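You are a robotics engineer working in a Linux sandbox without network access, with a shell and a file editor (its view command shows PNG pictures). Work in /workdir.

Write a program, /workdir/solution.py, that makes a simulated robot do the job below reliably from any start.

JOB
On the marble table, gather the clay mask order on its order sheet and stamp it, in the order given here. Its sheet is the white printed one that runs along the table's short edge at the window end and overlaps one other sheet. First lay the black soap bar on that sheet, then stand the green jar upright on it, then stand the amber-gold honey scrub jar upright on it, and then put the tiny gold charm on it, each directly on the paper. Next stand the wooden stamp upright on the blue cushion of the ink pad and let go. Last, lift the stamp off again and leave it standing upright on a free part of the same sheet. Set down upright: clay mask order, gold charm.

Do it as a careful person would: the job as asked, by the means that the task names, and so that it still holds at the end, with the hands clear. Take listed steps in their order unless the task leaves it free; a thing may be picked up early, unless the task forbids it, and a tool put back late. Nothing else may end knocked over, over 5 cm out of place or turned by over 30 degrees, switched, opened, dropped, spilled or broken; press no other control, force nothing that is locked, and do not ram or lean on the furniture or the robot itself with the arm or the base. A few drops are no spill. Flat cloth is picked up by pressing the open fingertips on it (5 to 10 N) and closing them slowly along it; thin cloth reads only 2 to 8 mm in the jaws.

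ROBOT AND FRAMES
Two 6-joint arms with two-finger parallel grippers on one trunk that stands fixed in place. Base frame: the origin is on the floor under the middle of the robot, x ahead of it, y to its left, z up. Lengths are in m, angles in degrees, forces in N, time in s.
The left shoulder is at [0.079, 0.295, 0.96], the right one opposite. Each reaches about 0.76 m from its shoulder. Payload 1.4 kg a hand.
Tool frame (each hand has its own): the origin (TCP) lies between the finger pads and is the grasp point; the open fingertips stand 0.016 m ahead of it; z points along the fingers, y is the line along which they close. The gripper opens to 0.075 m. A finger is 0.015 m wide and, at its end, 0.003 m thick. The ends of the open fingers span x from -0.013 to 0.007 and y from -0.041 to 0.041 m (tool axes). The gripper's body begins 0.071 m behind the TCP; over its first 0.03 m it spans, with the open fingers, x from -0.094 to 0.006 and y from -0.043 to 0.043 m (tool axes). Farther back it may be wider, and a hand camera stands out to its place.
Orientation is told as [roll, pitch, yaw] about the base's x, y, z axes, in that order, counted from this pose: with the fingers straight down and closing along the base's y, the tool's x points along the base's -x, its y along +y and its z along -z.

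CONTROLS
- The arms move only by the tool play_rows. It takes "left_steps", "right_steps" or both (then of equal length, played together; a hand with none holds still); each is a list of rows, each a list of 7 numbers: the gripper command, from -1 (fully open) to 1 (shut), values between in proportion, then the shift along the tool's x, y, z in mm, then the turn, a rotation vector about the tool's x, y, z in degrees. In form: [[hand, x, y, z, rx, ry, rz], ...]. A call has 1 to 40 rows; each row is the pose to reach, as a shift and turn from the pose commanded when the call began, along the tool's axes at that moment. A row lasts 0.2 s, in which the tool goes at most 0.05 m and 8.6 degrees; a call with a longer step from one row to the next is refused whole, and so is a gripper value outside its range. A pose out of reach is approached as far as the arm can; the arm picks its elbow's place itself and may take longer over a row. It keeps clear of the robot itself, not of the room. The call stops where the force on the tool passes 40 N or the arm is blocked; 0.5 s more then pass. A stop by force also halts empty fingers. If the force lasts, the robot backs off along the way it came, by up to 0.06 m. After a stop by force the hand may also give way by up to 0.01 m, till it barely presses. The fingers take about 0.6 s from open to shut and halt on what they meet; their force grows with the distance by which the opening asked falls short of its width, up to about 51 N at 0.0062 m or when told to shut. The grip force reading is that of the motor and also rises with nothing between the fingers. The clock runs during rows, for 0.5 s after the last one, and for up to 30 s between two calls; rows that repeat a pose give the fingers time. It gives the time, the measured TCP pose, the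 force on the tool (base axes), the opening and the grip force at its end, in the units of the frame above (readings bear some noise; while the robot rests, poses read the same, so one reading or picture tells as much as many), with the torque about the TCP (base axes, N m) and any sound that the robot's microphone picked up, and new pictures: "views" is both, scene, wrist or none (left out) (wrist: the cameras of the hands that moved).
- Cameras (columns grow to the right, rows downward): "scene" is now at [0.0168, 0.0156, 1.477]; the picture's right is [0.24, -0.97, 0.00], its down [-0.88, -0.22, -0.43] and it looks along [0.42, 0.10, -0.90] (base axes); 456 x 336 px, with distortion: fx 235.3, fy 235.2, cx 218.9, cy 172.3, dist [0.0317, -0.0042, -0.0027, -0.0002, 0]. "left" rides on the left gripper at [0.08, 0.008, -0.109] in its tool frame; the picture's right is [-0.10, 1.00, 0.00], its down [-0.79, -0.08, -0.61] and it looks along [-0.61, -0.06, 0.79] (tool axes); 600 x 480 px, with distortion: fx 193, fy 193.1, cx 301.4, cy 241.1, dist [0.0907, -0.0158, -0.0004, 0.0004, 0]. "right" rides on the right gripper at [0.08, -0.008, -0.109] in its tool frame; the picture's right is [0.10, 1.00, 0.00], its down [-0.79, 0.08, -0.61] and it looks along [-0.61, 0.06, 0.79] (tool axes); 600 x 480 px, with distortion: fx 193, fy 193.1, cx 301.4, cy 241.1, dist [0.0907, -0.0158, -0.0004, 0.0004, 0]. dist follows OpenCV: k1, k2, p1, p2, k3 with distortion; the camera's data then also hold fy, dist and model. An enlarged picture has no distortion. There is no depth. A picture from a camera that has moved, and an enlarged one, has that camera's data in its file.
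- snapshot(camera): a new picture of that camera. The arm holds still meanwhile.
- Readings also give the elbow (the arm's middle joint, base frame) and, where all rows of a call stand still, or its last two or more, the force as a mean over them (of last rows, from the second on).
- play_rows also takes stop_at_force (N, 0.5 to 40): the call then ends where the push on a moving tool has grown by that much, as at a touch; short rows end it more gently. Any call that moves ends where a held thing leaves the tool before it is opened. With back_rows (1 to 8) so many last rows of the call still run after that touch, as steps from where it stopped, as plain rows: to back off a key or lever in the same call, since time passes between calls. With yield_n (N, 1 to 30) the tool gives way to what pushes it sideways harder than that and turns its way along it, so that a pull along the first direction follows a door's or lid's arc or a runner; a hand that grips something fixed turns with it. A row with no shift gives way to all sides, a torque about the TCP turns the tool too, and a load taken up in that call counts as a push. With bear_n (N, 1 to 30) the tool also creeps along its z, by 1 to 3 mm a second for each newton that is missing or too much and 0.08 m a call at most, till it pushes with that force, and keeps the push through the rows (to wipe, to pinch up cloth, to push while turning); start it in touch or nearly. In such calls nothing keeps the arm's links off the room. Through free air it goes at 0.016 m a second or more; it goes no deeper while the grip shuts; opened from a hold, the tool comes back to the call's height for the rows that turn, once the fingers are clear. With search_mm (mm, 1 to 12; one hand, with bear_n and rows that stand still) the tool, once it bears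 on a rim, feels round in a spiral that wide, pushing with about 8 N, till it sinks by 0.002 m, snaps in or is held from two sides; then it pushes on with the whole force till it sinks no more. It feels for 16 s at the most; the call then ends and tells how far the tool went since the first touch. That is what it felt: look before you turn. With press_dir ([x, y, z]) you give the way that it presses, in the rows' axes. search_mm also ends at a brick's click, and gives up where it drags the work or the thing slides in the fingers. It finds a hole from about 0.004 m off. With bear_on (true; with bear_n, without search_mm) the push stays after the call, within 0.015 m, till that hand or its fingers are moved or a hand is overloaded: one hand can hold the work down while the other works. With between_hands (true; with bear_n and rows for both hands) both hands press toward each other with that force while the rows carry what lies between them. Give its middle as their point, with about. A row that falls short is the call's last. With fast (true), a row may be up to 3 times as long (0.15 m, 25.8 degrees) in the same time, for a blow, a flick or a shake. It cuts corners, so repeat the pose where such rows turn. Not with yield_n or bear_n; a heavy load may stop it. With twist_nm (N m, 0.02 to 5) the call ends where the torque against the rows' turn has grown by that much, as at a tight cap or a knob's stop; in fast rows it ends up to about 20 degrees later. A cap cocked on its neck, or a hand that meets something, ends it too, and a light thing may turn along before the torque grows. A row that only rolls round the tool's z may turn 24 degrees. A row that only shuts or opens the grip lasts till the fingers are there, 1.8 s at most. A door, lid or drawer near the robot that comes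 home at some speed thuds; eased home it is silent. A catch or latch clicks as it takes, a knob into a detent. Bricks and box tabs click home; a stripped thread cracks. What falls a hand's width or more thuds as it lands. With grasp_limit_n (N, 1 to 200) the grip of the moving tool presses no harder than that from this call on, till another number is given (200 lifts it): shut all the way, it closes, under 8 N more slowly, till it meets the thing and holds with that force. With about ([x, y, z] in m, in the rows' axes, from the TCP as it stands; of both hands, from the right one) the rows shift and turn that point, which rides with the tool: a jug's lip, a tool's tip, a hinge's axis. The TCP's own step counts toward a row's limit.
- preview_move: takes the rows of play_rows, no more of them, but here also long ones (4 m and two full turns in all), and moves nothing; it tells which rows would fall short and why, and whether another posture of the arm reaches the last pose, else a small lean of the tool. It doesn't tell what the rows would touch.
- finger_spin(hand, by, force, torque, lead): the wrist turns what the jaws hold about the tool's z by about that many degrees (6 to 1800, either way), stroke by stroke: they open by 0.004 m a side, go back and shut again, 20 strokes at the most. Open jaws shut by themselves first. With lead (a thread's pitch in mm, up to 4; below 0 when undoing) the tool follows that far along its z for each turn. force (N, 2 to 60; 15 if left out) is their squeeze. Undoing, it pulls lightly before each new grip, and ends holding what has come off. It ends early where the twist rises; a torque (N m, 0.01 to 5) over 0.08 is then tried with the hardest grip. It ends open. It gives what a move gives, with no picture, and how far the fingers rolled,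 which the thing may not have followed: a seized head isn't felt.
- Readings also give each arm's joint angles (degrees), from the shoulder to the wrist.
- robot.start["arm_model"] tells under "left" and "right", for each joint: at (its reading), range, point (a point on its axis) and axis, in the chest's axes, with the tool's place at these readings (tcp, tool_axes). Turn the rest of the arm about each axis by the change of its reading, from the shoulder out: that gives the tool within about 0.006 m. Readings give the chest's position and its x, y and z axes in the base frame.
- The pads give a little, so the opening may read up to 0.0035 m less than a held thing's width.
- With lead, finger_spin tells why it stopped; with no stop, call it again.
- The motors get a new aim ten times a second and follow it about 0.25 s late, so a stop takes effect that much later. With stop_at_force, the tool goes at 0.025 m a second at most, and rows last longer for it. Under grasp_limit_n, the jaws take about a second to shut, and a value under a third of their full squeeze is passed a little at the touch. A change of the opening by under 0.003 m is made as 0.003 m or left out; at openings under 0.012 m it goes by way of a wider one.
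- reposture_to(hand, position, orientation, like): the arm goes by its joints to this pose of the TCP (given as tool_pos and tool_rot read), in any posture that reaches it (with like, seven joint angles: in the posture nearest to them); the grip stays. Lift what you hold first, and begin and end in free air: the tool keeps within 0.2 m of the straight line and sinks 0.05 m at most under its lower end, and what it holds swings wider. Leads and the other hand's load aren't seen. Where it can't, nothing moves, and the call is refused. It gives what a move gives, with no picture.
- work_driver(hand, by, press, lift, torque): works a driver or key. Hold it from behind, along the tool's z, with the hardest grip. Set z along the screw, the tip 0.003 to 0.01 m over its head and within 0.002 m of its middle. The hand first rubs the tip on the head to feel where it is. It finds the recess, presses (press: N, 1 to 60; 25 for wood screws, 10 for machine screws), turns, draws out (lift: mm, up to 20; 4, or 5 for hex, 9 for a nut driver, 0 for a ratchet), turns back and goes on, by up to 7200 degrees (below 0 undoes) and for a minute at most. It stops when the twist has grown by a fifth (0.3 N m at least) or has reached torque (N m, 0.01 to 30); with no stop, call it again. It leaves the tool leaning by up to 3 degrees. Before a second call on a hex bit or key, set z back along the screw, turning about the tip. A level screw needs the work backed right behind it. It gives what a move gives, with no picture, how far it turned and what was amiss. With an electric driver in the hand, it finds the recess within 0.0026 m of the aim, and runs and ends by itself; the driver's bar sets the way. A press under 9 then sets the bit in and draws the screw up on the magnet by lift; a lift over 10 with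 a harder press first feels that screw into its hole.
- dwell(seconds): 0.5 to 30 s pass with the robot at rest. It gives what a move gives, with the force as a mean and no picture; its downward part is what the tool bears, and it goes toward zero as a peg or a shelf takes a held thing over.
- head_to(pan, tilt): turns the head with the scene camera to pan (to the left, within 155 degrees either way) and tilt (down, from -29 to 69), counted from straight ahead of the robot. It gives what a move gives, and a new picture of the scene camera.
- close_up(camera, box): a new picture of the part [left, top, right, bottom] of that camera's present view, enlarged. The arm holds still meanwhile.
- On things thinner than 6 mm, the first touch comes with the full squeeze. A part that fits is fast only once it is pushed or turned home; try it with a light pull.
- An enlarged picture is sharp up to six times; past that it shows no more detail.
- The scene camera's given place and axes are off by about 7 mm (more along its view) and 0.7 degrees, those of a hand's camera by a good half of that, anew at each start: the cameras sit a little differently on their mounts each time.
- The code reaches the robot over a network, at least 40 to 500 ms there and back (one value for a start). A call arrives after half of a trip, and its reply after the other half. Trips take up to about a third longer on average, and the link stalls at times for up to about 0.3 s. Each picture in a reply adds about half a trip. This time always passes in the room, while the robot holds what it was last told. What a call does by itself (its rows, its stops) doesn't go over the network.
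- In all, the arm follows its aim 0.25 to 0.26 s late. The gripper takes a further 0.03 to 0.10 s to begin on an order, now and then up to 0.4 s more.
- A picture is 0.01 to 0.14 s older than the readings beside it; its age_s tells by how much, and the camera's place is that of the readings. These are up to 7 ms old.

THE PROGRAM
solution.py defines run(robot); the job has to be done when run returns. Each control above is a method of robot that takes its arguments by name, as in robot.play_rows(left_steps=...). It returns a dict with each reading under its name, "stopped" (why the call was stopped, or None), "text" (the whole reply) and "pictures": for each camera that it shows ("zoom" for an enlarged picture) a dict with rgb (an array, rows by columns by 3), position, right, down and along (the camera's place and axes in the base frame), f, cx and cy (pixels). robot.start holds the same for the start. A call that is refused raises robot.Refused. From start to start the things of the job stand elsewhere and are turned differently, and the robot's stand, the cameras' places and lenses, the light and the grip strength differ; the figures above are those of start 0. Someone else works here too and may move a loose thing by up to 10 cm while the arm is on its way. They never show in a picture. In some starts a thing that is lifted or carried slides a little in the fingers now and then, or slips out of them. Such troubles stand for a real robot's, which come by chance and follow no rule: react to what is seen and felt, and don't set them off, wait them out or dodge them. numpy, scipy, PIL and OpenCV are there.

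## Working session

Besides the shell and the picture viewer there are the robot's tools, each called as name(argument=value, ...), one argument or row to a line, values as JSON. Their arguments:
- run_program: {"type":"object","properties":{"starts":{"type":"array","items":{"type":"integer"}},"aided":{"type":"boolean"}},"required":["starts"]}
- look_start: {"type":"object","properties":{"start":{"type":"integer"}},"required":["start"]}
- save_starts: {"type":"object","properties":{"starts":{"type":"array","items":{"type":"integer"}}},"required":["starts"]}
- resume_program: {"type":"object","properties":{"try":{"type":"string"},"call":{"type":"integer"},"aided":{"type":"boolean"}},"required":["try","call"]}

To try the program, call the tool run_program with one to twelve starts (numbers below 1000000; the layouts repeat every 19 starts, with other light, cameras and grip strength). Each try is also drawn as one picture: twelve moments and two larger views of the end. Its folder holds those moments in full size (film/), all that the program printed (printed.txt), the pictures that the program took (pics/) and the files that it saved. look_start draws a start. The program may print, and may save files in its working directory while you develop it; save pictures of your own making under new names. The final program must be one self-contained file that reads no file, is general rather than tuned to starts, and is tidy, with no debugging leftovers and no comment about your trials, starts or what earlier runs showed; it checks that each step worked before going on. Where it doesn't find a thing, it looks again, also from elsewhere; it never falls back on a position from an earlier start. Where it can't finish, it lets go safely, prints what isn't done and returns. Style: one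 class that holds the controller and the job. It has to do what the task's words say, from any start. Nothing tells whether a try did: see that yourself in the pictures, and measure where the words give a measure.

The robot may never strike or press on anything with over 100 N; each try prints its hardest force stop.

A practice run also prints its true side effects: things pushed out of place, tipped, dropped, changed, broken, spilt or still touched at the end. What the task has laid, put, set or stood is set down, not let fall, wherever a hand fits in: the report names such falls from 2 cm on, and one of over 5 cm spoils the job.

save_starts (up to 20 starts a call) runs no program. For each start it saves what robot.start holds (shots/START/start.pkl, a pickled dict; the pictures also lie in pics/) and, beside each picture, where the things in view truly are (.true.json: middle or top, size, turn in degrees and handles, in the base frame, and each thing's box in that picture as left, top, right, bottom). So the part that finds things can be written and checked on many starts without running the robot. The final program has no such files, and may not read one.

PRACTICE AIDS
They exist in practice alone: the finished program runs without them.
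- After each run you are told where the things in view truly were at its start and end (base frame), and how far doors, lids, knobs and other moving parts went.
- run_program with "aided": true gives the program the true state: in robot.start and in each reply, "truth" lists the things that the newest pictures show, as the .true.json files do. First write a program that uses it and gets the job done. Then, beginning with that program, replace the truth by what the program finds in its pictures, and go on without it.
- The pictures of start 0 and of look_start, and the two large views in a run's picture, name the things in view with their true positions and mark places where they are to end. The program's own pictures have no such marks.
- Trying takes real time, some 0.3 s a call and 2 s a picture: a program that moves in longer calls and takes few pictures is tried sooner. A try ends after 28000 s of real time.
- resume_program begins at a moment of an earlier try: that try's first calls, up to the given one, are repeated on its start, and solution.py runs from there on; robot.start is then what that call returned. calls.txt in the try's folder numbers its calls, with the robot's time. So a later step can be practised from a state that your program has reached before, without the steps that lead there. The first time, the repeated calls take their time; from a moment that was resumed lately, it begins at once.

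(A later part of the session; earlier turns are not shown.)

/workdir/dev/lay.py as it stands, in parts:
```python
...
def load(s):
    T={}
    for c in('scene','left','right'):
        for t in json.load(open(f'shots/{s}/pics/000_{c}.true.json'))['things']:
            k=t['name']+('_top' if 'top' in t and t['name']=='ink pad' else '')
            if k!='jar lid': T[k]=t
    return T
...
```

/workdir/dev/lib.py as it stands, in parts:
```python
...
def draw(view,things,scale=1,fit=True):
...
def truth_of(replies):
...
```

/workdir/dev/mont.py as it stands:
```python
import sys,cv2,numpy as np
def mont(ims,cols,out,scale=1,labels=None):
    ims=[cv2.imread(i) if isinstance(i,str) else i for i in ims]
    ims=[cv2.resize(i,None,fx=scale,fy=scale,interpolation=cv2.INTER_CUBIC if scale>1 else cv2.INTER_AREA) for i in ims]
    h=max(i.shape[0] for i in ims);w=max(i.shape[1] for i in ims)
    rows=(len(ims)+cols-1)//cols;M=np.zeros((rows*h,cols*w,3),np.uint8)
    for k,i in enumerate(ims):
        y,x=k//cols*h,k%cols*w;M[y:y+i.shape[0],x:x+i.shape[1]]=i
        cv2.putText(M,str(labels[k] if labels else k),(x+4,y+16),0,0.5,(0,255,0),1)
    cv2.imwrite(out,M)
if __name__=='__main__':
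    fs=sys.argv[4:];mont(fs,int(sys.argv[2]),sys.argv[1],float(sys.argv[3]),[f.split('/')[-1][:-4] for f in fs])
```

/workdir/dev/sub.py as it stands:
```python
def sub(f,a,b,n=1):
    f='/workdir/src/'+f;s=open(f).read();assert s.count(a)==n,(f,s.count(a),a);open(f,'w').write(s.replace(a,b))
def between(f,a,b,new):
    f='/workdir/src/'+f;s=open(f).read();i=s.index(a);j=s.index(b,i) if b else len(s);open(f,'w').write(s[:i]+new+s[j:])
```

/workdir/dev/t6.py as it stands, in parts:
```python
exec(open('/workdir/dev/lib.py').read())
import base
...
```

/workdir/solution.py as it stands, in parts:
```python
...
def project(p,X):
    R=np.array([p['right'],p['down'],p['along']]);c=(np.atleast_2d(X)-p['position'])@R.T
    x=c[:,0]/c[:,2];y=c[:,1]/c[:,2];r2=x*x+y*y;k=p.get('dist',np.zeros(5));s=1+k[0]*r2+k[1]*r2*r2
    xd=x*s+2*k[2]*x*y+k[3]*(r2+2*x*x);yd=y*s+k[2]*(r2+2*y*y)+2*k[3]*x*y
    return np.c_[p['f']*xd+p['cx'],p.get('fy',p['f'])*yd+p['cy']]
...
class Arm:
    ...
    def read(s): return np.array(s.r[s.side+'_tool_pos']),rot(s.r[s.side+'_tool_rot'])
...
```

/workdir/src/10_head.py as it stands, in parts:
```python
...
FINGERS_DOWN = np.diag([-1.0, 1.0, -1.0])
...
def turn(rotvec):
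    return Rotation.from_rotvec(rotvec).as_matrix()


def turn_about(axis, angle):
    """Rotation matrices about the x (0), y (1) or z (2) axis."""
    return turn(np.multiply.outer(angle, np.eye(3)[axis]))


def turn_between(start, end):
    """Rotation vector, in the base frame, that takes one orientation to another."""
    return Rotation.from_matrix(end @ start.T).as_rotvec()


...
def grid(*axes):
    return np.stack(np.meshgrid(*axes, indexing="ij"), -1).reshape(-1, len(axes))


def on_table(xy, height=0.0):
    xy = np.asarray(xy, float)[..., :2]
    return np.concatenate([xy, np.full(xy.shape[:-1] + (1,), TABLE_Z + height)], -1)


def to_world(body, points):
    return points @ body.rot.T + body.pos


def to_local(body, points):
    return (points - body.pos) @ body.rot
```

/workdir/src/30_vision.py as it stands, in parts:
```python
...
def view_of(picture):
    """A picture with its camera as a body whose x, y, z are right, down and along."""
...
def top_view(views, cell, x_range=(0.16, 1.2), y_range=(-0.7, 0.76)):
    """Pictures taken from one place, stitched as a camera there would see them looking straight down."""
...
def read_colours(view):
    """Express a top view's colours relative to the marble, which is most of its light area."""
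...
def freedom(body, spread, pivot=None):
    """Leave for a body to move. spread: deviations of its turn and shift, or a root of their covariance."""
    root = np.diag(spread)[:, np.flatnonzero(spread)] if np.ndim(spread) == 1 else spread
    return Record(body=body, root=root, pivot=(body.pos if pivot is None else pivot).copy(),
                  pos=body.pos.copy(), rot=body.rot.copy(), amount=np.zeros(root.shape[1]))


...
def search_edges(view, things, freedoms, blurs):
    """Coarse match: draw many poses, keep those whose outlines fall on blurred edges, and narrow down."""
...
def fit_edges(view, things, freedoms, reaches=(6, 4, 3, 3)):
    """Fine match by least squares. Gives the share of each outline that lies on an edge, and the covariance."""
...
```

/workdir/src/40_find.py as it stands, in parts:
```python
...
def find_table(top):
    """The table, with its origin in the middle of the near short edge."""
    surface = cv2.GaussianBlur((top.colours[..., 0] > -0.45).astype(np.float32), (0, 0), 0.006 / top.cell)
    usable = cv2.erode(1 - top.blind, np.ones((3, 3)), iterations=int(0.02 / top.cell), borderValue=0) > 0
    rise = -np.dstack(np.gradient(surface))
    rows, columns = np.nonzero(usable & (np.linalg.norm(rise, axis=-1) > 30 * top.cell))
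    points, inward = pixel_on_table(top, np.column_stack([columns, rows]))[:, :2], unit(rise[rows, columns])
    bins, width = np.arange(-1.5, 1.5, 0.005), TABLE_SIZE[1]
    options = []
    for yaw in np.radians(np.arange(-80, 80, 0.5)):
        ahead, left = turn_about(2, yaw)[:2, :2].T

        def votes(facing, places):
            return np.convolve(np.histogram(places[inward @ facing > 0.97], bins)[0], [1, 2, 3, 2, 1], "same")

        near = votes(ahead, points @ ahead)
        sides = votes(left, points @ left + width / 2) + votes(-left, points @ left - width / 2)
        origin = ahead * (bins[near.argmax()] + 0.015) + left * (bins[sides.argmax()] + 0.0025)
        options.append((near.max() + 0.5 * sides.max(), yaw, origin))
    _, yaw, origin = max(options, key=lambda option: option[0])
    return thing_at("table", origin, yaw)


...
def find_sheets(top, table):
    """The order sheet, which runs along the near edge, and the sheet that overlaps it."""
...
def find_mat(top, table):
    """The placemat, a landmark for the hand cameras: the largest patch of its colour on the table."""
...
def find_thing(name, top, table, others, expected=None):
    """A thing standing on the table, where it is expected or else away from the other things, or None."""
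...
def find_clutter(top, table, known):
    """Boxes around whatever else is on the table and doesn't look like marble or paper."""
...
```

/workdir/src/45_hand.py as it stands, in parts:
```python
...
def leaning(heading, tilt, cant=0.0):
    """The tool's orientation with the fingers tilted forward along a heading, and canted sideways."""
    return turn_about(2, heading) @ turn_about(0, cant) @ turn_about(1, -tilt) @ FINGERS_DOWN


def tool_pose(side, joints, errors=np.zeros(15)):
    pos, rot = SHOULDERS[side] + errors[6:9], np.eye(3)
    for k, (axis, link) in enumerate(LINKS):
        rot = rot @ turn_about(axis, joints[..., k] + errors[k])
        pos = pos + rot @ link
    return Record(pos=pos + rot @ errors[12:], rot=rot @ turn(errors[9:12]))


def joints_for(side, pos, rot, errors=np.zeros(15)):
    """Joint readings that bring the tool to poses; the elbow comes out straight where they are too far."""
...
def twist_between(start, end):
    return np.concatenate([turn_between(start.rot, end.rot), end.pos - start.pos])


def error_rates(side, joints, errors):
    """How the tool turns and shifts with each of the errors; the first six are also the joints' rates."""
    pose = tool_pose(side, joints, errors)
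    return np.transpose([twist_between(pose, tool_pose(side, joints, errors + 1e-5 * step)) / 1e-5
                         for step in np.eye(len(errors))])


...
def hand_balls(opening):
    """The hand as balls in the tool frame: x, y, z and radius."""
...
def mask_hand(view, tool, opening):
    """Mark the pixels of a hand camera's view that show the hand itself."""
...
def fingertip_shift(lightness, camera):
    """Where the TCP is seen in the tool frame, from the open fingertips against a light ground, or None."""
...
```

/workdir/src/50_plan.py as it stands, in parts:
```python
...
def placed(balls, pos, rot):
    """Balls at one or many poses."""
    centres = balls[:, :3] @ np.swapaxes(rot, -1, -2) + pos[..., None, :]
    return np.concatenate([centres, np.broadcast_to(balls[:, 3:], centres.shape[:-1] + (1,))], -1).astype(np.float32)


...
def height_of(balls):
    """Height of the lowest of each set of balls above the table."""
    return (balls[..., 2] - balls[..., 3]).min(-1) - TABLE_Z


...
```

```bash
cd /workdir && df -h . | tail -1 && rm -f dev/world*.pkl && cat > src/60_job.py <<'EOF'


# ---------------------------------------------------------------- the controller and the job

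STEPS = (("soap", "order sheet"), ("green jar", "order sheet"), ("amber jar", "order sheet"),
         ("charm", "order sheet"), ("stamp", "ink pad"), ("stamp", "order sheet"))
THINGS = ("ink pad", "green jar", "amber jar", "cream jar", "soap", "stamp", "charm")
PARKING = {"left": ([0.22, 0.5, 1.0], 0.8), "right": ([0.22, -0.5, 1.0], -0.8)}
TRAVEL_HEIGHT = 0.11


class MaskOrder:
    """Drives the two arms through the steps. A setback is raised as RuntimeError, and the step is tried anew."""

    def __init__(self, robot):
        self.robot, self.reading = robot, robot.start
        self.arms = [self.new_arm(side) for side in SHOULDERS]
        self.table, self.mat, self.sheets = None, None, []
        self.things, self.clutter = {}, []
        self.head_fix = Record(pos=np.zeros(3), rot=np.eye(3))
        self.random = np.random.default_rng(0)

    # ------------------------------------------------------------ moving

    def call(self, control, **arguments):
        reply = getattr(self.robot, control)(**arguments)
        self.reading = {**self.reading, **reply}
        return reply

    def new_arm(self, side):
        joints, tool = self.read_joints(side), self.read_tool(side)
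        camera = view_of(self.reading["pictures"][side])
        return Record(side=side, command=tool, target=joints, sense=np.zeros(6), bias=np.zeros(6),
                      opening=FULL_OPENING, held=None,
                      errors=np.zeros(15), doubt=np.diag(ERROR_SPREAD ** 2), seen_at=joints,
                      mount=Record(pos=to_local(tool, camera.pos), rot=tool.rot.T @ camera.rot))

    def read_tool(self, side):
        rot = Rotation.from_euler("xyz", self.reading[f"{side}_tool_rot"], degrees=True).as_matrix()
        return Record(pos=np.array(self.reading[f"{side}_tool_pos"]), rot=rot @ FINGERS_DOWN)

    def read_joints(self, side):
        """The six joints, counted as in LINKS and made to agree with the finer reading of the TCP."""
        angles, sign = np.radians(self.reading[f"{side}_joint angles"]), -1 if side == "left" else 1
        joints = (angles[[0, 1, 3, 4, 5, 6]] - [0, 0, 0, 0, np.pi / 2, 0]) * [sign, 1, 1, 1, sign, sign]
        rates = error_rates(side, joints, np.zeros(15))[3:, :6]
        missing = self.read_tool(side).pos - tool_pose(side, joints).pos
        return joints + rates.T @ np.linalg.solve(rates @ rates.T + 0.002 * np.eye(3), missing)

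    def tool(self, arm):
        """Where the tool truly is, as far as is known."""
        return tool_pose(arm.side, self.read_joints(arm.side), arm.errors)

    def play(self, arm, path, **options):
        """Take the joints along a path; each is commanded ahead of it by what its friction holds back."""
        for first in range(0, len(path), 40):
            rows, start = [], arm.command
            for joints in path[first:first + 40]:
                arm.sense = np.clip(arm.sense + (joints - arm.target) / 0.001, -1, 1)
                arm.target = joints
                aim = joints + arm.bias + JOINT_FRICTION * arm.sense
                aim[2] = max(aim[2], STRAIGHT_ELBOW + 0.06)
                arm.command = tool_pose(arm.side, aim)
                spin, shift = twist_between(start, arm.command).reshape(2, 3) @ start.rot
                rows.append(np.hstack([1 - 2 * arm.opening / FULL_OPENING, 1000 * shift, np.degrees(spin)]).tolist())
            reply = self.call("play_rows", **{f"{arm.side}_steps": rows}, **options)
            if reply["stopped"]:
                arm.command, arm.target = self.read_tool(arm.side), self.read_joints(arm.side)
                arm.sense, arm.bias = np.zeros((2, 6))
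                raise RuntimeError(f"the {arm.side} arm stopped: {reply['stopped']}")

    def follow(self, arm, waypoints, step=0.024, **options):
        """Go through joint waypoints at so many metres a row, easing in and out."""
        waypoints = np.vstack([arm.target, waypoints])
        fine = np.vstack([np.linspace(a, b, 8, endpoint=False) for a, b in zip(waypoints, waypoints[1:])] + [waypoints[-1]])
        poses = tool_pose(arm.side, fine)
        spins = Rotation.from_matrix(poses.rot[1:] @ poses.rot[:-1].transpose(0, 2, 1)).magnitude()
        rows = np.cumsum(np.append(0, np.maximum(np.linalg.norm(np.diff(poses.pos, axis=0), axis=1) / step, spins / 0.085)))
        count = int(rows[-1]) + 3
        paces = np.minimum(np.minimum(np.arange(count) + 1, count - np.arange(count)) / 2.5, 1.0)
        marks = np.cumsum(paces) / paces.sum() * rows[-1]
        self.play(arm, np.transpose([np.interp(marks, rows, column) for column in fine.T]), **options)

    def line_to(self, arm, pos, rot, step=0.012, **options):
        """Go straight to a pose."""
        start = tool_pose(arm.side, arm.target, arm.errors)
        shares = np.linspace(0, 1, 7)[1:, None]
        self.follow(arm, joints_for(arm.side, start.pos + shares * (pos - start.pos),
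                                    turn(shares * turn_between(start.rot, rot)) @ start.rot, arm.errors), step, **options)

    def park(self, arm):
        pos, heading = PARKING[arm.side]
        joints = joints_for(arm.side, np.array(pos), leaning(heading, 0.0))
        if np.abs(joints - arm.target).max() > 0.02:
            self.follow(arm, [joints])

    # ------------------------------------------------------------ seeing

    def flat_things(self):
        return [self.table] + self.sheets + ([self.mat] if self.mat else [])

    def picture(self, camera, box=None):
        if box is None:
            return view_of(self.call("snapshot", camera=camera)["pictures"][camera])
        return view_of(self.call("close_up", camera=camera, box=box)["pictures"]["zoom"])

    def close_ups(self, camera, view, spots, radius):
        """Enlarged pictures that reach so far to the sides of some spots."""
        size, views = np.array(view.blind.shape[::-1]), []
        for spot in spots:
            half = np.minimum(radius * view.focal[0] / np.linalg.norm(spot - view.pos) / size[0], 0.5) * size
            middle = np.clip(project(view, spot), half, size - half)
            views.append(self.picture(camera, np.round(np.append(middle - half, middle + half)).astype(int).tolist()))
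        return views

    def head_top_view(self, whole):
        """The near end of the table as the head sees it, enlarged and stitched."""
        views = [whole] + self.close_ups("scene", whole, to_world(self.table, grid([0.3], [0.0], [0.0])), 0.55)
        views += self.close_ups("scene", whole, to_world(self.table, grid([0.13], [-0.28, 0.0, 0.28], [0.0])), 0.24)
        top = top_view([carried(self.head_fix, view) for view in views], 0.00125)
        read_colours(top)
        return top

    def find_workplace(self):
        """Find the table and the sheets, and correct the head camera's tilt and height by their known sizes."""
        for pan, tilt in ((0, 52), (20, 48), (-20, 48), (0, 40), (50, 50), (-50, 50)):
            whole = view_of(self.call("head_to", pan=pan, tilt=tilt)["pictures"]["scene"])
            rough = top_view([whole], 0.003)
            read_colours(rough)
            self.table = find_table(rough)
            top = self.head_top_view(whole)
            self.table = find_table(top)
            self.sheets = find_sheets(top, self.table)
            if not self.sheets:
                continue
            nominal = Record(pos=top.pos, rot=top.rot)
            freedoms = [freedom(top, np.array([0.012, 0.012, 0, 0, 0, 0.012]))]
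            freedoms += [freedom(thing, SLIDING) for thing in self.flat_things()]
            fit = fit_edges(top, self.flat_things(), freedoms, (24, 16, 12, 8, 6, 4, 3, 3))
            print(fit.support, freedoms[0].amount)
            if min(fit.support.values()) > 0.35:
                self.head_fix = motion_between(nominal, top)
                self.mat = find_mat(top, self.table)
                return top
        raise RuntimeError("the table with the order sheet is not to be seen")

    def map_things(self, top):
        """Find the things and whatever else is in the way."""
        expected, self.things = self.things, {}
        for name in THINGS:
            thing = find_thing(name, top, self.table, list(self.things.values()), expected.get(name))
            if thing is not None:
                self.things[name] = thing
        things = list(self.things.values())
        fit = fit_edges(top, self.flat_things() + things, [freedom(thing, SLIDING) for thing in self.sheets + things])
        self.clutter = find_clutter(top, self.table, things + self.flat_things()[3:])
        return fit

    def look(self, arm, view=None):
        """Learn where a hand truly is by matching the map to its camera's picture."""
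        view = view or self.picture(arm.side)
        joints = self.read_joints(arm.side)
        arm.doubt = arm.doubt + np.diag(ERROR_DRIFT ** 2) * min(np.abs(joints - arm.seen_at).sum() + 0.1, 1.5)
        arm.seen_at, tool = joints, self.tool(arm)
        view.pos, view.rot = to_world(tool, arm.mount.pos), tool.rot @ arm.mount.rot
        mask_hand(view, tool, self.reading[f"{arm.side}_opening"])
        rates = error_rates(arm.side, joints, arm.errors)
        root = np.linalg.cholesky(rates @ arm.doubt @ rates.T)
        things = [Record(**vars(thing)) for thing in self.things.values()]
        scene = self.flat_things() + things
        freedoms = [freedom(view, root, tool.pos)]
        blurs = [blur for blur in (14, 10, 7, 5, 3.5, 2.5) if blur < 3 + 250 * np.linalg.norm(root[:3])]
        search_edges(view, scene, freedoms, blurs)
        fit = fit_edges(view, scene, freedoms + [freedom(thing, SLIDING / 6) for thing in things])
        if fit.share > 0.55:
            gain = arm.doubt @ rates.T @ np.linalg.inv(root.T)
            arm.errors = arm.errors + gain @ freedoms[0].amount
            arm.doubt = arm.doubt - gain @ (np.eye(6) - fit.covariance[:6, :6]) @ gain.T
        fit.view, fit.things, fit.twist = view, {thing.name: thing for thing in things}, root @ freedoms[0].amount
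        return fit

    def calibrate(self, arm):
        """Look at the sheet from several places, to learn the camera's mount and the arm's errors."""
        ahead = self.sheets[0].pos - SHOULDERS[arm.side]
        lightness, shift, matches = 0.0, None, 0
        for attempt in range(9):
            bearing = np.arctan2(ahead[1], ahead[0])
            aside, reach, heading, tilt = ((0.0, 0.42, 0.0, 0.1), (0.2, 0.5, -0.5, 0.4), (-0.2, 0.48, 0.5, 0.3))[attempt % 3]
            pos = SHOULDERS[arm.side] + turn_about(2, bearing + aside) @ [reach, 0, 0.01 * attempt - 0.03]
            self.follow(arm, [joints_for(arm.side, pos, leaning(bearing + heading, tilt))])
            view = self.picture(arm.side)
            if shift is None:
                lightness = np.maximum(lightness, view.rgb.mean(-1))
                shift = fingertip_shift(lightness, Record(**{**vars(view), **vars(arm.mount)}))
                if shift is None:
                    continue
                arm.mount.pos = arm.mount.pos - shift
            matches += self.look(arm, view).share > 0.55
            if matches == 3:
                return self.park(arm)
        raise RuntimeError(f"the {arm.side} hand's camera doesn't recognise the table")
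EOF
python3 - <<'EOF'
import sys;sys.path.insert(0,'/workdir/dev')
from sub import *
sub('10_head.py','''    return (points - body.pos) @ body.rot
''','''    return (points - body.pos) @ body.rot


def carried(motion, body):
    """A copy of a body, taken along by a rigid motion."""
    return Record(**{**vars(body), "pos": to_world(motion, body.pos), "rot": motion.rot @ body.rot})


def motion_between(start, end):
    rot = end.rot @ start.rot.T
    return Record(pos=end.pos - rot @ start.pos, rot=rot)
''')
EOF
cat > dev/build.py <<'EOF'
"python3 dev/build.py [extra files]  -> solution.py"
import glob,sys
s=''.join(open(f).read() for f in sorted(glob.glob('/workdir/src/[0-9]*.py')))
for f in sys.argv[1:]: s+='\n\n'+open('/workdir/dev/'+f).read()
open('/workdir/solution.py','w').write(s);compile(s,'solution.py','exec');print(len(s.splitlines()),'lines')
EOF
cat > dev/rec.py <<'EOF'
import pickle,time,traceback
np.set_printoptions(precision=2,suppress=True,linewidth=220)
class Recorder:
    def __init__(s,robot): s.robot=robot;s.start=robot.start;s.Refused=robot.Refused;s.log=[('start',{},robot.start)]
    def __getattr__(s,name):
        def f(**kw):
            r=getattr(s.robot,name)(**kw);s.log.append((name,kw,r));return r
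        return f
    def save(s):
        out=[]
        for n,kw,r in s.log:
            r=dict(r);r['pictures']={k:{**p,'rgb':cv2.imencode('.png',np.asarray(p['rgb'],np.uint8))[1]} for k,p in r.get('pictures',{}).items()};out.append((n,kw,r))
        pickle.dump(out,open('log.pkl','wb'))
EOF
cat > dev/e5.py <<'EOF'
def run(robot):
    robot=Recorder(robot)
    try:
        J=MaskOrder(robot)
        for a in J.arms: J.park(a)
        top=J.find_workplace();fit=J.map_things(top)
        print({k:(round(float(t.score),2),round(float(fit.support[k]),2)) for k,t in J.things.items()},len(J.clutter))
        for a in J.arms:
            J.calibrate(a);print(a.side,np.degrees(a.errors[:6]),a.errors[6:9]*1000,a.mount.pos*1000)
    except Exception: traceback.print_exc(file=__import__('sys').stdout)
    robot.save()
EOF
python3 dev/build.py rec.py e5.py
```

```text
/dev/vda        252G  2.0G   80G   3% /
1069 lines
```

run_program(
  starts=[19,7,1,12,11,15],
  aided=true,
)

```text
start 19: the program ran to its end; ended at 61 s after 23 calls; force stops 0; side effects: none; picture: runs/008_start19/film.png
truly, at the start (base frame, m): soap bar middle [0.608, -0.16, 0.772], turned -173.0 degrees; clay mask order sheet middle [0.563, 0.092, 0.76], its own corners [[0.536, 0.271, 0.76], [0.385, 0.126, 0.76], [0.591, -0.088, 0.76], [0.742, 0.058, 0.76]], 100% lying open; clay mask jar middle [0.46, -0.021, 0.784], turned -135.0 degrees; scrub jar middle [0.396, 0.042, 0.786], turned -135.0 degrees; small gold charm middle [0.663, -0.045, 0.769], turned -175.0 degrees; rubber stamp middle [0.45, 0.252, 0.798], turned -35.0 degrees; ink pad top [0.347, 0.137, 0.774], turned 53.0 degrees; ink pad middle [0.318, 0.158, 0.768], turned 53.0 degrees; jar lid middle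 [0.396, 0.042, 0.809], turned -135.0 degrees; jar lid middle [0.46, -0.021, 0.805], turned -135.0 degrees; jar lid middle [0.456, 0.407, 0.807], turned -120.0 degrees; cream jar middle [0.456, 0.407, 0.785], turned -120.0 degrees
truly, at the end (base frame, m): soap bar middle [0.608, -0.16, 0.772], turned -173.0 degrees; clay mask order sheet middle [0.563, 0.092, 0.76], its own corners [[0.536, 0.271, 0.76], [0.385, 0.126, 0.76], [0.591, -0.088, 0.76], [0.742, 0.058, 0.76]], 100% lying open; clay mask jar middle [0.46, -0.021, 0.784], turned -135.0 degrees; scrub jar middle [0.396, 0.042, 0.786], turned -135.0 degrees; small gold charm middle [0.663, -0.045, 0.769], turned -175.0 degrees; rubber stamp middle [0.45, 0.252, 0.798], turned -35.0 degrees; ink pad top [0.347, 0.137, 0.774], turned 53.0 degrees; jar lid middle [0.456, 0.407, 0.807], turned -120.0 degrees; cream jar middle [0.456, 0.407, 0.785], turned -120.0 degrees; ink pad middle [0.318, 0.158, 0.768], turned 53.0 degrees
{'table': np.float64(0.8951612903225806), 'order sheet': np.float64(0.9467455621301775), 'other sheet': np.float64(0.4449152542372881)} [-0.26 -0.31  0.05]
{'ink pad': (0.88, 0.87), 'green jar': (0.95, 0.85), 'amber jar': (0.94, 0.77), 'cream jar': (0.92, 0.92), 'soap': (0.85, 0.94), 'stamp': (0.93, 0.97), 'charm': (0.91, 1.0)} 5
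left [-0.11  0.16 -0.21  0.76  0.72  5.24] [3.52 0.17 2.18] [  81.29   10.01 -107.42]
right [-0.31  0.45 -0.08  3.34  0.55 -2.34] [8.21 1.21 1.38] [  77.87   -2.17 -100.  ]

start 7: the program ran to its end; ended at 55 s after 23 calls; force stops 0; side effects: none; picture: runs/008_start7/film.png
truly, at the start (base frame, m): soap bar middle [0.506, -0.24, 0.772], turned -39.0 degrees; clay mask order sheet middle [0.663, 0.016, 0.76], its own corners [[0.771, 0.163, 0.76], [0.561, 0.167, 0.76], [0.555, -0.13, 0.76], [0.765, -0.134, 0.76]], 100% lying open; clay mask jar middle [0.51, 0.01, 0.784], turned 180.0 degrees; scrub jar middle [0.51, 0.1, 0.786], turned 180.0 degrees; small gold charm middle [0.514, -0.124, 0.769], turned 69.0 degrees; rubber stamp middle [0.663, 0.288, 0.798], turned -142.0 degrees; ink pad top [0.519, 0.244, 0.774], turned -10.0 degrees; jar lid middle [0.51, 0.1, 0.809], turned 180.0 degrees; jar lid middle [0.51, 0.01, 0.805], turned 180.0 degrees; ink pad middle [0.525, 0.28, 0.768], turned -10.0 degrees
truly, at the end (base frame, m): soap bar middle [0.506, -0.24, 0.772], turned -39.0 degrees; clay mask order sheet middle [0.663, 0.016, 0.76], its own corners [[0.771, 0.163, 0.76], [0.561, 0.167, 0.76], [0.555, -0.13, 0.76], [0.765, -0.134, 0.76]], 100% lying open; clay mask jar middle [0.51, 0.01, 0.784], turned 180.0 degrees; scrub jar middle [0.51, 0.1, 0.786], turned 180.0 degrees; small gold charm middle [0.514, -0.124, 0.769], turned 69.0 degrees; rubber stamp middle [0.663, 0.288, 0.798], turned -142.0 degrees; ink pad top [0.519, 0.244, 0.774], turned -10.0 degrees
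{'table': np.float64(0.7210626185958254), 'order sheet': np.float64(0.5570469798657718), 'other sheet': np.float64(0.43478260869565216)} [-0.55  0.8   0.4 ]
{'ink pad': (0.83, 0.97), 'green jar': (0.81, 0.9), 'amber jar': (0.76, 0.77), 'cream jar': (0.83, 0.67), 'soap': (0.79, 0.9), 'stamp': (0.82, 0.97), 'charm': (0.92, 1.0)} 2
left [ 0.58 -0.34 -0.42 -0.86  1.25 -1.35] [-6.9   5.13  2.45] [ 68.01   8.17 -96.07]
right [-1.73 -0.7   1.65  3.72  0.03  0.12] [-0.    3.08  4.  ] [  83.55   -5.1  -106.63]

start 1: the program ran to its end; ended at 61 s after 27 calls; force stops 0; side effects: none; picture: runs/008_start1/film.png
truly, at the start (base frame, m): soap bar middle [0.74, -0.298, 0.772], turned -162.0 degrees; clay mask order sheet middle [0.634, 0.021, 0.76], its own corners [[0.607, 0.201, 0.76], [0.455, 0.055, 0.76], [0.662, -0.159, 0.76], [0.813, -0.013, 0.76]], 100% lying open; clay mask jar middle [0.53, -0.092, 0.784], turned -135.0 degrees; scrub jar middle [0.467, -0.028, 0.786], turned -135.0 degrees; rubber stamp middle [0.494, 0.236, 0.798], turned 134.0 degrees; ink pad top [0.351, 0.147, 0.774], turned -87.0 degrees; ink pad middle [0.387, 0.149, 0.768], turned -87.0 degrees; jar lid middle [0.467, -0.028, 0.809], turned -135.0 degrees; jar lid middle [0.527, 0.336, 0.807], turned -120.0 degrees; cream jar middle [0.527, 0.336, 0.785], turned -120.0 degrees; jar lid middle [0.53, -0.092, 0.805], turned -135.0 degrees
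truly, at the end (base frame, m): soap bar middle [0.74, -0.298, 0.772], turned -162.0 degrees; clay mask order sheet middle [0.634, 0.021, 0.76], its own corners [[0.607, 0.201, 0.76], [0.455, 0.055, 0.76], [0.662, -0.159, 0.76], [0.813, -0.013, 0.76]], 100% lying open; clay mask jar middle [0.53, -0.092, 0.784], turned -135.0 degrees; scrub jar middle [0.467, -0.028, 0.786], turned -135.0 degrees; small gold charm middle [0.598, -0.166, 0.769], turned 145.0 degrees; rubber stamp middle [0.494, 0.236, 0.798], turned 134.0 degrees; ink pad top [0.351, 0.147, 0.774], turned -87.0 degrees; jar lid middle [0.527, 0.336, 0.807], turned -120.0 degrees; cream jar middle [0.527, 0.336, 0.785], turned -120.0 degrees; ink pad middle [0.387, 0.149, 0.768], turned -87.0 degrees
{'table': np.float64(0.9290953545232273), 'order sheet': np.float64(0.9593023255813954), 'other sheet': np.float64(0.45643153526970953)} [0.02 0.06 0.07]
{'ink pad': (0.9, 0.7), 'green jar': (0.92, 0.93), 'amber jar': (0.92, 0.8), 'cream jar': (0.93, 0.95), 'soap': (0.83, 1.0), 'stamp': (0.95, 0.92), 'charm': (0.89, 1.0)} 5
left [-0.19  0.34 -0.58  1.2   0.46 -0.9 ] [ 2.89 -1.72  1.3 ] [  78.3     8.57 -113.03]
right [-0.81 -0.19  0.05  0.79 -1.99 -3.62] [ 0.71 -6.37 -1.39] [  83.36   -8.05 -112.35]

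start 12: the program ran to its end; ended at 64 s after 27 calls; force stops 0; side effects: none; picture: runs/008_start12/film.png
truly, at the start (base frame, m): soap bar middle [0.712, -0.252, 0.772], turned 60.0 degrees; clay mask order sheet middle [0.599, 0.056, 0.76], its own corners [[0.571, 0.236, 0.76], [0.42, 0.09, 0.76], [0.626, -0.123, 0.76], [0.777, 0.022, 0.76]], 100% lying open; clay mask jar middle [0.495, -0.057, 0.784], turned -135.0 degrees; scrub jar middle [0.431, 0.007, 0.786], turned -135.0 degrees; small gold charm middle [0.576, -0.153, 0.769], turned 102.0 degrees; rubber stamp middle [0.448, 0.255, 0.798], turned -92.0 degrees; ink pad top [0.349, 0.146, 0.774], turned -135.0 degrees; ink pad middle [0.374, 0.12, 0.768], turned -135.0 degrees; jar lid middle [0.431, 0.007, 0.809], turned -135.0 degrees; jar lid middle [0.495, -0.057, 0.805], turned -135.0 degrees; jar lid middle [0.491, 0.371, 0.807], turned -120.0 degrees; cream jar middle [0.491, 0.371, 0.785], turned -120.0 degrees
truly, at the end (base frame, m): soap bar middle [0.712, -0.252, 0.772], turned 60.0 degrees; clay mask order sheet middle [0.599, 0.056, 0.76], its own corners [[0.571, 0.236, 0.76], [0.42, 0.09, 0.76], [0.626, -0.123, 0.76], [0.777, 0.022, 0.76]], 100% lying open; clay mask jar middle [0.495, -0.057, 0.784], turned -135.0 degrees; scrub jar middle [0.431, 0.007, 0.786], turned -135.0 degrees; small gold charm middle [0.576, -0.153, 0.769], turned 102.0 degrees; rubber stamp middle [0.448, 0.255, 0.798], turned -92.0 degrees; ink pad top [0.349, 0.146, 0.774], turned -135.0 degrees; jar lid middle [0.491, 0.371, 0.807], turned -120.0 degrees; cream jar middle [0.491, 0.371, 0.785], turned -120.0 degrees
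{'table': np.float64(0.9104046242774566), 'order sheet': np.float64(0.8895348837209303), 'other sheet': np.float64(0.448)} [-0.43  0.23 -0.24]
{'ink pad': (0.88, 0.81), 'green jar': (0.93, 0.89), 'amber jar': (0.92, 0.83), 'cream jar': (0.92, 0.94), 'soap': (0.94, 0.99), 'stamp': (0.93, 0.93), 'charm': (0.89, 1.0)} 5
left [-0.14 -0.86 -0.23 -2.2  -1.65 -1.1 ] [-14.56  -1.21  -3.98] [ 69.25   6.08 -93.04]
right [ 0.55 -0.07 -0.23  0.16  1.14 -0.34] [-1.76  2.1  -0.88] [  84.58   -6.95 -109.82]

start 11: the program ran to its end; ended at 55 s after 23 calls; force stops 0; side effects: none; picture: runs/008_start11/film.png
truly, at the start (base frame, m): soap bar middle [0.536, -0.241, 0.772], turned 91.0 degrees; clay mask order sheet middle [0.663, 0.016, 0.76], its own corners [[0.771, 0.163, 0.76], [0.561, 0.167, 0.76], [0.555, -0.13, 0.76], [0.765, -0.134, 0.76]], 100% lying open; clay mask jar middle [0.51, 0.01, 0.784], turned 180.0 degrees; scrub jar middle [0.51, 0.1, 0.786], turned 180.0 degrees; rubber stamp middle [0.661, 0.266, 0.798], turned -63.0 degrees; ink pad top [0.502, 0.305, 0.774], turned -76.0 degrees; jar lid middle [0.51, 0.1, 0.809], turned 180.0 degrees; jar lid middle [0.51, 0.01, 0.805], turned 180.0 degrees; ink pad middle [0.537, 0.314, 0.768], turned -76.0 degrees
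truly, at the end (base frame, m): soap bar middle [0.536, -0.241, 0.772], turned 91.0 degrees; clay mask order sheet middle [0.663, 0.016, 0.76], its own corners [[0.771, 0.163, 0.76], [0.561, 0.167, 0.76], [0.555, -0.13, 0.76], [0.765, -0.134, 0.76]], 100% lying open; clay mask jar middle [0.51, 0.01, 0.784], turned 180.0 degrees; scrub jar middle [0.51, 0.1, 0.786], turned 180.0 degrees; small gold charm middle [0.538, -0.113, 0.769], turned 99.0 degrees; rubber stamp middle [0.661, 0.266, 0.798], turned -63.0 degrees; ink pad top [0.502, 0.305, 0.774], turned -76.0 degrees; ink pad middle [0.537, 0.314, 0.768], turned -76.0 degrees
{'table': np.float64(0.97131931166348), 'order sheet': np.float64(0.8639455782312925), 'other sheet': np.float64(0.44660194174757284)} [-0.35  0.27 -0.42]
{'ink pad': (0.79, 0.65), 'green jar': (0.82, 0.92), 'amber jar': (0.77, 0.84), 'cream jar': (0.84, 0.93), 'soap': (0.85, 1.0), 'stamp': (0.82, 1.0), 'charm': (0.89, 1.0)} 2
left [ 0.22 -0.04 -0.22  0.29 -0.45 -3.22] [0.25 1.39 0.19] [  76.      4.04 -101.36]
right [-0.87 -1.4   1.81  1.04  0.34 -4.32] [-7.87  3.67 -3.78] [  80.47   -6.74 -109.46]

start 15: the program ran to its end; ended at 61 s after 27 calls; force stops 0; side effects: none; picture: runs/008_start15/film.png
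truly, at the start (base frame, m): soap bar middle [0.692, -0.232, 0.772], turned -114.0 degrees; clay mask order sheet middle [0.634, 0.021, 0.76], its own corners [[0.607, 0.201, 0.76], [0.455, 0.055, 0.76], [0.662, -0.159, 0.76], [0.813, -0.013, 0.76]], 100% lying open; clay mask jar middle [0.53, -0.092, 0.784], turned -135.0 degrees; scrub jar middle [0.467, -0.028, 0.786], turned -135.0 degrees; small gold charm middle [0.614, -0.201, 0.769], turned 81.0 degrees; rubber stamp middle [0.448, 0.248, 0.798], turned -1.0 degrees; ink pad top [0.343, 0.102, 0.774], turned -9.0 degrees; ink pad middle [0.349, 0.138, 0.768], turned -9.0 degrees; jar lid middle [0.467, -0.028, 0.809], turned -135.0 degrees; jar lid middle [0.53, -0.092, 0.805], turned -135.0 degrees; jar lid middle [0.527, 0.336, 0.807], turned -120.0 degrees; cream jar middle [0.527, 0.336, 0.785], turned -120.0 degrees
truly, at the end (base frame, m): soap bar middle [0.692, -0.232, 0.772], turned -114.0 degrees; clay mask order sheet middle [0.634, 0.021, 0.76], its own corners [[0.607, 0.201, 0.76], [0.455, 0.055, 0.76], [0.662, -0.159, 0.76], [0.813, -0.013, 0.76]], 100% lying open; clay mask jar middle [0.53, -0.092, 0.784], turned -135.0 degrees; scrub jar middle [0.467, -0.028, 0.786], turned -135.0 degrees; small gold charm middle [0.614, -0.201, 0.769], turned 81.0 degrees; rubber stamp middle [0.448, 0.248, 0.798], turned -1.0 degrees; ink pad top [0.343, 0.102, 0.774], turned -9.0 degrees; jar lid middle [0.527, 0.336, 0.807], turned -120.0 degrees; cream jar middle [0.527, 0.336, 0.785], turned -120.0 degrees
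{'table': np.float64(0.9154228855721394), 'order sheet': np.float64(0.9771428571428571), 'other sheet': np.float64(0.43529411764705883)} [0.26 0.02 0.46]
{'ink pad': (0.87, 0.75), 'green jar': (0.91, 0.92), 'amber jar': (0.92, 0.8), 'cream jar': (0.93, 0.95), 'soap': (0.93, 0.99), 'stamp': (0.92, 0.84), 'charm': (0.85, 1.0)} 5
left [-0.34 -0.09 -0.33  0.45 -2.27  2.89] [-2.44 -1.6  -0.27] [  77.27    4.47 -105.4 ]
right [0.03 0.12 0.13 1.48 0.15 2.54] [5.17 0.48 0.55] [  85.06   -6.21 -108.44]
```

```bash
cd /workdir && cat >> dev/lib.py <<'EOF'
def load_log(run):
    log=pickle.load(open(glob.glob(f'/workdir/runs/{run}*/log.pkl')[0] if '/' not in run else run,'rb'))
    for n,kw,r in log:
        for p in r.get('pictures',{}).values(): p['rgb']=cv2.imdecode(p['rgb'],1)
    return log
class Replay:
    class Refused(Exception): pass
    def __init__(s,run): s.log=load_log(run);s.start=s.log[0][2];s.i=0
    def __getattr__(s,name):
        def f(**kw):
            s.i+=1
            if s.i>=len(s.log): raise EOFError
            n,k,r=s.log[s.i];assert n==name,(s.i,n,name);return r
        return f
    def truth(s,upto=None): return truth_of([r for _,_,r in s.log[:upto]])
EOF
cat > dev/t7.py <<'EOF'
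exec(open('/workdir/dev/lib.py').read())
np.set_printoptions(precision=1)
for run in sys.argv[1:]:
    R=Replay(run);J=MaskOrder(R);t0=time.time()
    for a in J.arms: J.park(a)
    top=J.find_workplace();t1=time.time();fit=J.map_things(top);t2=time.time()
    T=R.truth();A=list(J.things.values())+J.sheets[:1]
    print(run,round(t1-t0,1),round(t2-t1,1),[(t.name[:5],((t.pos-T[t.name][0])[:2]*1000).round().tolist()) for t in A if t.name in T])
    im=draw(top,J.flat_things()+list(J.things.values()))
    for c in J.clutter: cv2.polylines(im,[cv2.convexHull(project(top,on_table(to_world(c,c.solids[0].corners))).astype(np.int32))],True,(255,255,0))
    cv2.imwrite(f'v/w{run}.png',im)
    pickle.dump({k:v for k,v in vars(J).items() if k not in('robot','reading')},open(f'dev/map_{run}.pkl','wb'))
EOF
python3 dev/t7.py 008_start19 008_start7 008_start1/ 2>&1 | tail; ls runs
```

```text
{'table': np.float64(0.8951612903225806), 'order sheet': np.float64(0.9467455621301775), 'other sheet': np.float64(0.4449152542372881)} [-0.3 -0.3  0. ]
008_start19 2.0 1.8 [('ink p', [3.0, -0.0]), ('green', [1.0, -1.0]), ('amber', [2.0, 0.0]), ('cream', [3.0, -1.0]), ('soap', [1.0, -1.0]), ('stamp', [2.0, -1.0]), ('charm', [1.0, -1.0]), ('order', [2.0, -1.0])]
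{'table': np.float64(0.7210626185958254), 'order sheet': np.float64(0.5570469798657718), 'other sheet': np.float64(0.43478260869565216)} [-0.5  0.8  0.4]
008_start7 1.8 1.6 [('ink p', [-2.0, 10.0]), ('green', [-1.0, 3.0]), ('amber', [0.0, 6.0]), ('cream', [4.0, 13.0]), ('soap', [3.0, -2.0]), ('stamp', [2.0, 11.0]), ('charm', [2.0, 0.0]), ('order', [1.0, 9.0])]
Traceback (most recent call last):
  File "/workdir/dev/t7.py", line 4, in <module>
    R=Replay(run);J=MaskOrder(R);t0=time.time()
  File "<string>", line 34, in __init__
  File "<string>", line 28, in load_log
FileNotFoundError: [Errno 2] No such file or directory: '008_start1/'
002_start1
003_start0
004_start0
005_start0
006_start19
006_start4
006_start7
007_start7
008_start1
008_start11
008_start12
008_start15
008_start19
008_start7
```

View /workdir/v/w008_start7.png

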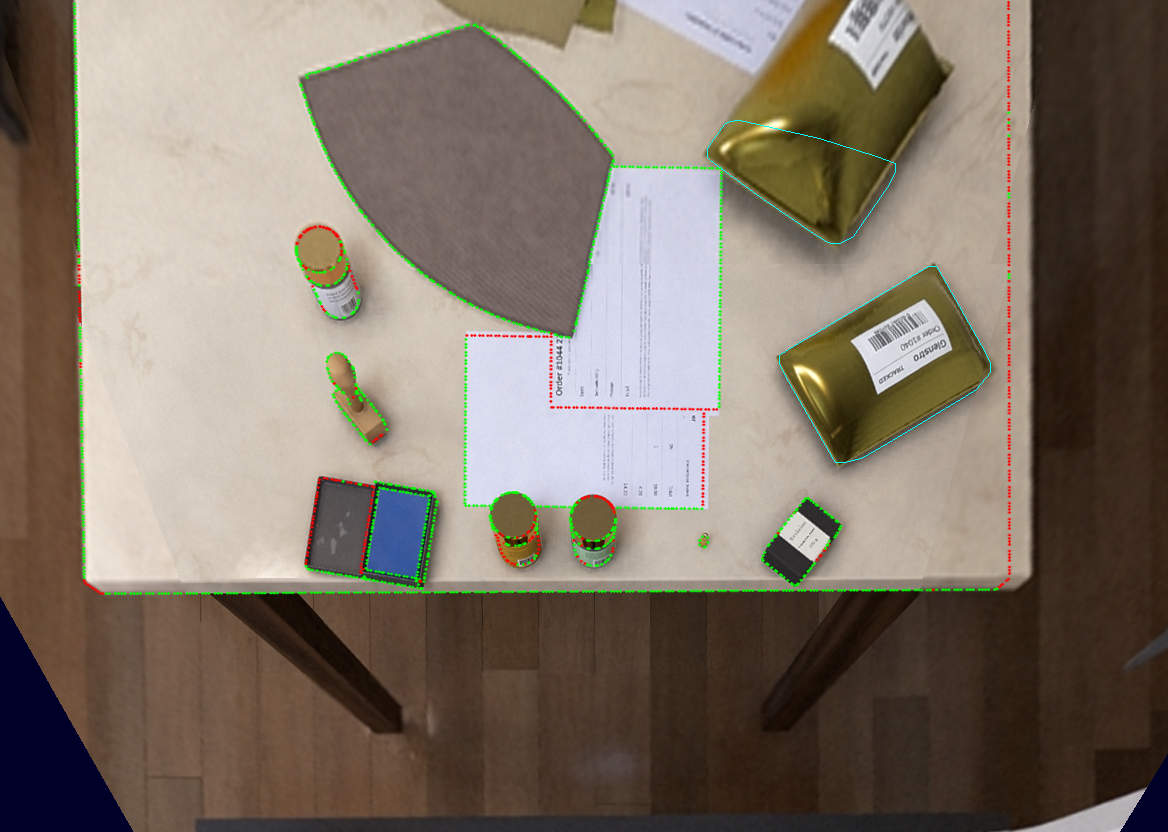

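```bash
cd /workdir && python3 - <<'EOF'
import sys;sys.path.insert(0,'/workdir/dev')
from sub import *
sub('40_find.py','''        sides = votes(left, points @ left + width / 2) + votes(-left, points @ left - width / 2)
''','''        right_side, left_side = votes(left, points @ left + width / 2), votes(-left, points @ left - width / 2)
        sides = np.max([np.roll(right_side, wider) + np.roll(left_side, -wider) - abs(wider)
                        for wider in range(-5, 6)], axis=0)
''')
s=open('/workdir/dev/lib.py').read().replace("glob.glob(f'/workdir/runs/{run}*/log.pkl')[0] if '/' not in run else run","f'/workdir/runs/{run}/log.pkl'");open('/workdir/dev/lib.py','w').write(s)
EOF
python3 dev/t7.py 008_start{19,7,1,11,12,15} 2>&1 | tail -20
```

```text
{'table': np.float64(0.8951612903225806), 'order sheet': np.float64(0.9467455621301775), 'other sheet': np.float64(0.4449152542372881)} [-0.3 -0.3  0. ]
008_start19 2.1 2.1 [('ink p', [3.0, -0.0]), ('green', [1.0, -1.0]), ('amber', [2.0, 0.0]), ('cream', [3.0, -1.0]), ('soap', [1.0, -1.0]), ('stamp', [2.0, -1.0]), ('charm', [1.0, -1.0]), ('order', [2.0, -1.0])]
{'table': np.float64(0.9868173258003766), 'order sheet': np.float64(0.8581081081081081), 'other sheet': np.float64(0.44549763033175355)} [-0.5  0.8 -1. ]
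008_start7 2.0 1.9 [('ink p', [-12.0, 3.0]), ('green', [-12.0, 3.0]), ('amber', [-12.0, 3.0]), ('cream', [-14.0, 6.0]), ('soap', [-9.0, 4.0]), ('stamp', [-14.0, 4.0]), ('charm', [-10.0, 3.0]), ('order', [-11.0, 5.0])]
{'table': np.float64(0.9290953545232273), 'order sheet': np.float64(0.9593023255813954), 'other sheet': np.float64(0.45643153526970953)} [0.  0.1 0.1]
008_start1 1.9 1.6 [('ink p', [3.0, -5.0]), ('green', [-0.0, -6.0]), ('amber', [0.0, -6.0]), ('cream', [3.0, -7.0]), ('soap', [-3.0, -9.0]), ('stamp', [2.0, -7.0]), ('charm', [-1.0, -8.0]), ('order', [0.0, -8.0])]
{'table': np.float64(0.97131931166348), 'order sheet': np.float64(0.8639455782312925), 'other sheet': np.float64(0.44660194174757284)} [-0.3  0.3 -0.4]
008_start11 1.9 1.8 [('ink p', [4.0, 1.0]), ('green', [3.0, 2.0]), ('amber', [3.0, 2.0]), ('cream', [3.0, 3.0]), ('soap', [2.0, 3.0]), ('stamp', [3.0, 2.0]), ('charm', [3.0, 3.0]), ('order', [3.0, 3.0])]
{'table': np.float64(0.9127906976744186), 'order sheet': np.float64(0.8953488372093024), 'other sheet': np.float64(0.45849802371541504)} [-0.4  0.3 -0.2]
008_start12 1.9 1.7 [('ink p', [-2.0, 2.0]), ('green', [-1.0, 4.0]), ('amber', [-1.0, 3.0]), ('cream', [-3.0, 4.0]), ('soap', [-0.0, 5.0]), ('stamp', [-3.0, 4.0]), ('charm', [0.0, 4.0]), ('order', [-2.0, 5.0])]
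{'table': np.float64(0.9154228855721394), 'order sheet': np.float64(0.9771428571428571), 'other sheet': np.float64(0.43529411764705883)} [0.3 0.  0.5]
008_start15 2.0 1.7 [('ink p', [-1.0, 3.0]), ('green', [0.0, 5.0]), ('amber', [-1.0, 4.0]), ('cream', [-4.0, 4.0]), ('soap', [0.0, 6.0]), ('stamp', [-3.0, 4.0]), ('charm', [1.0, 6.0]), ('order', [-1.0, 5.0])]
```

```bash
cd /workdir && cat > dev/e6.py <<'EOF'
def run(robot):
    robot=Recorder(robot);out=[]
    try:
        J=MaskOrder(robot)
        for a in J.arms: J.park(a)
        top=J.find_workplace();fit=J.map_things(top)
        for a in J.arms: J.calibrate(a)
        sh=J.sheets[0]
        for a,uv,th in((J.arms[0],(-0.04,0.1),0),(J.arms[0],(0.04,0.1),28),(J.arms[1],(-0.06,-0.11),36),(J.arms[1],(-0.04,-0.11),47)):
            p=to_world(sh,np.array([*uv,0]));d=p-SHOULDERS[a.side];R=leaning(np.arctan2(d[1],d[0]),np.radians(th))
            hb=hand_balls(0.03);hb=hb[hb[:,3]==0];p[2]-=height_of(placed(hb,p,R));a.opening=0.03
            def note(tag):
                out.append((tag,a.side,a.target.copy(),a.sense.copy(),J.read_joints(a.side),(J.tool(a).pos-p)*1000,J.reading[a.side+'_force'],a.errors.copy()))
            J.follow(a,[joints_for(a.side,p+0.11*UP,R,a.errors)]);note('high');f=J.look(a);print(round(f.share,2),np.degrees(f.twist[:3]),f.twist[3:]*1000)
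            J.line_to(a,p+0.03*UP,R);note('hover');f=J.look(a);print(round(f.share,2),np.degrees(f.twist[:3]),f.twist[3:]*1000)
            for z in(12,10,8,6,4,2,0,-2,-4,-6,-8,-10):
                J.line_to(a,p+z/1000*UP,R,0.006);note(z)
            for z in(-6,-2,2,6,10):
                J.line_to(a,p+z/1000*UP,R,0.006);note(z)
            for dx in((.003,0),(0,0),(0,.003),(0,0)):
                J.line_to(a,p+[*dx,0.01],R,0.006);note(dx)
            J.line_to(a,p+0.11*UP,R);note('up');J.park(a)
    except Exception: traceback.print_exc(file=__import__('sys').stdout)
    robot.save();pickle.dump(out,open('out.pkl','wb'))
EOF
sed -i '/print(fit.support, freedoms/d' src/60_job.py; python3 dev/build.py rec.py e6.py
```

```text
1083 lines
```

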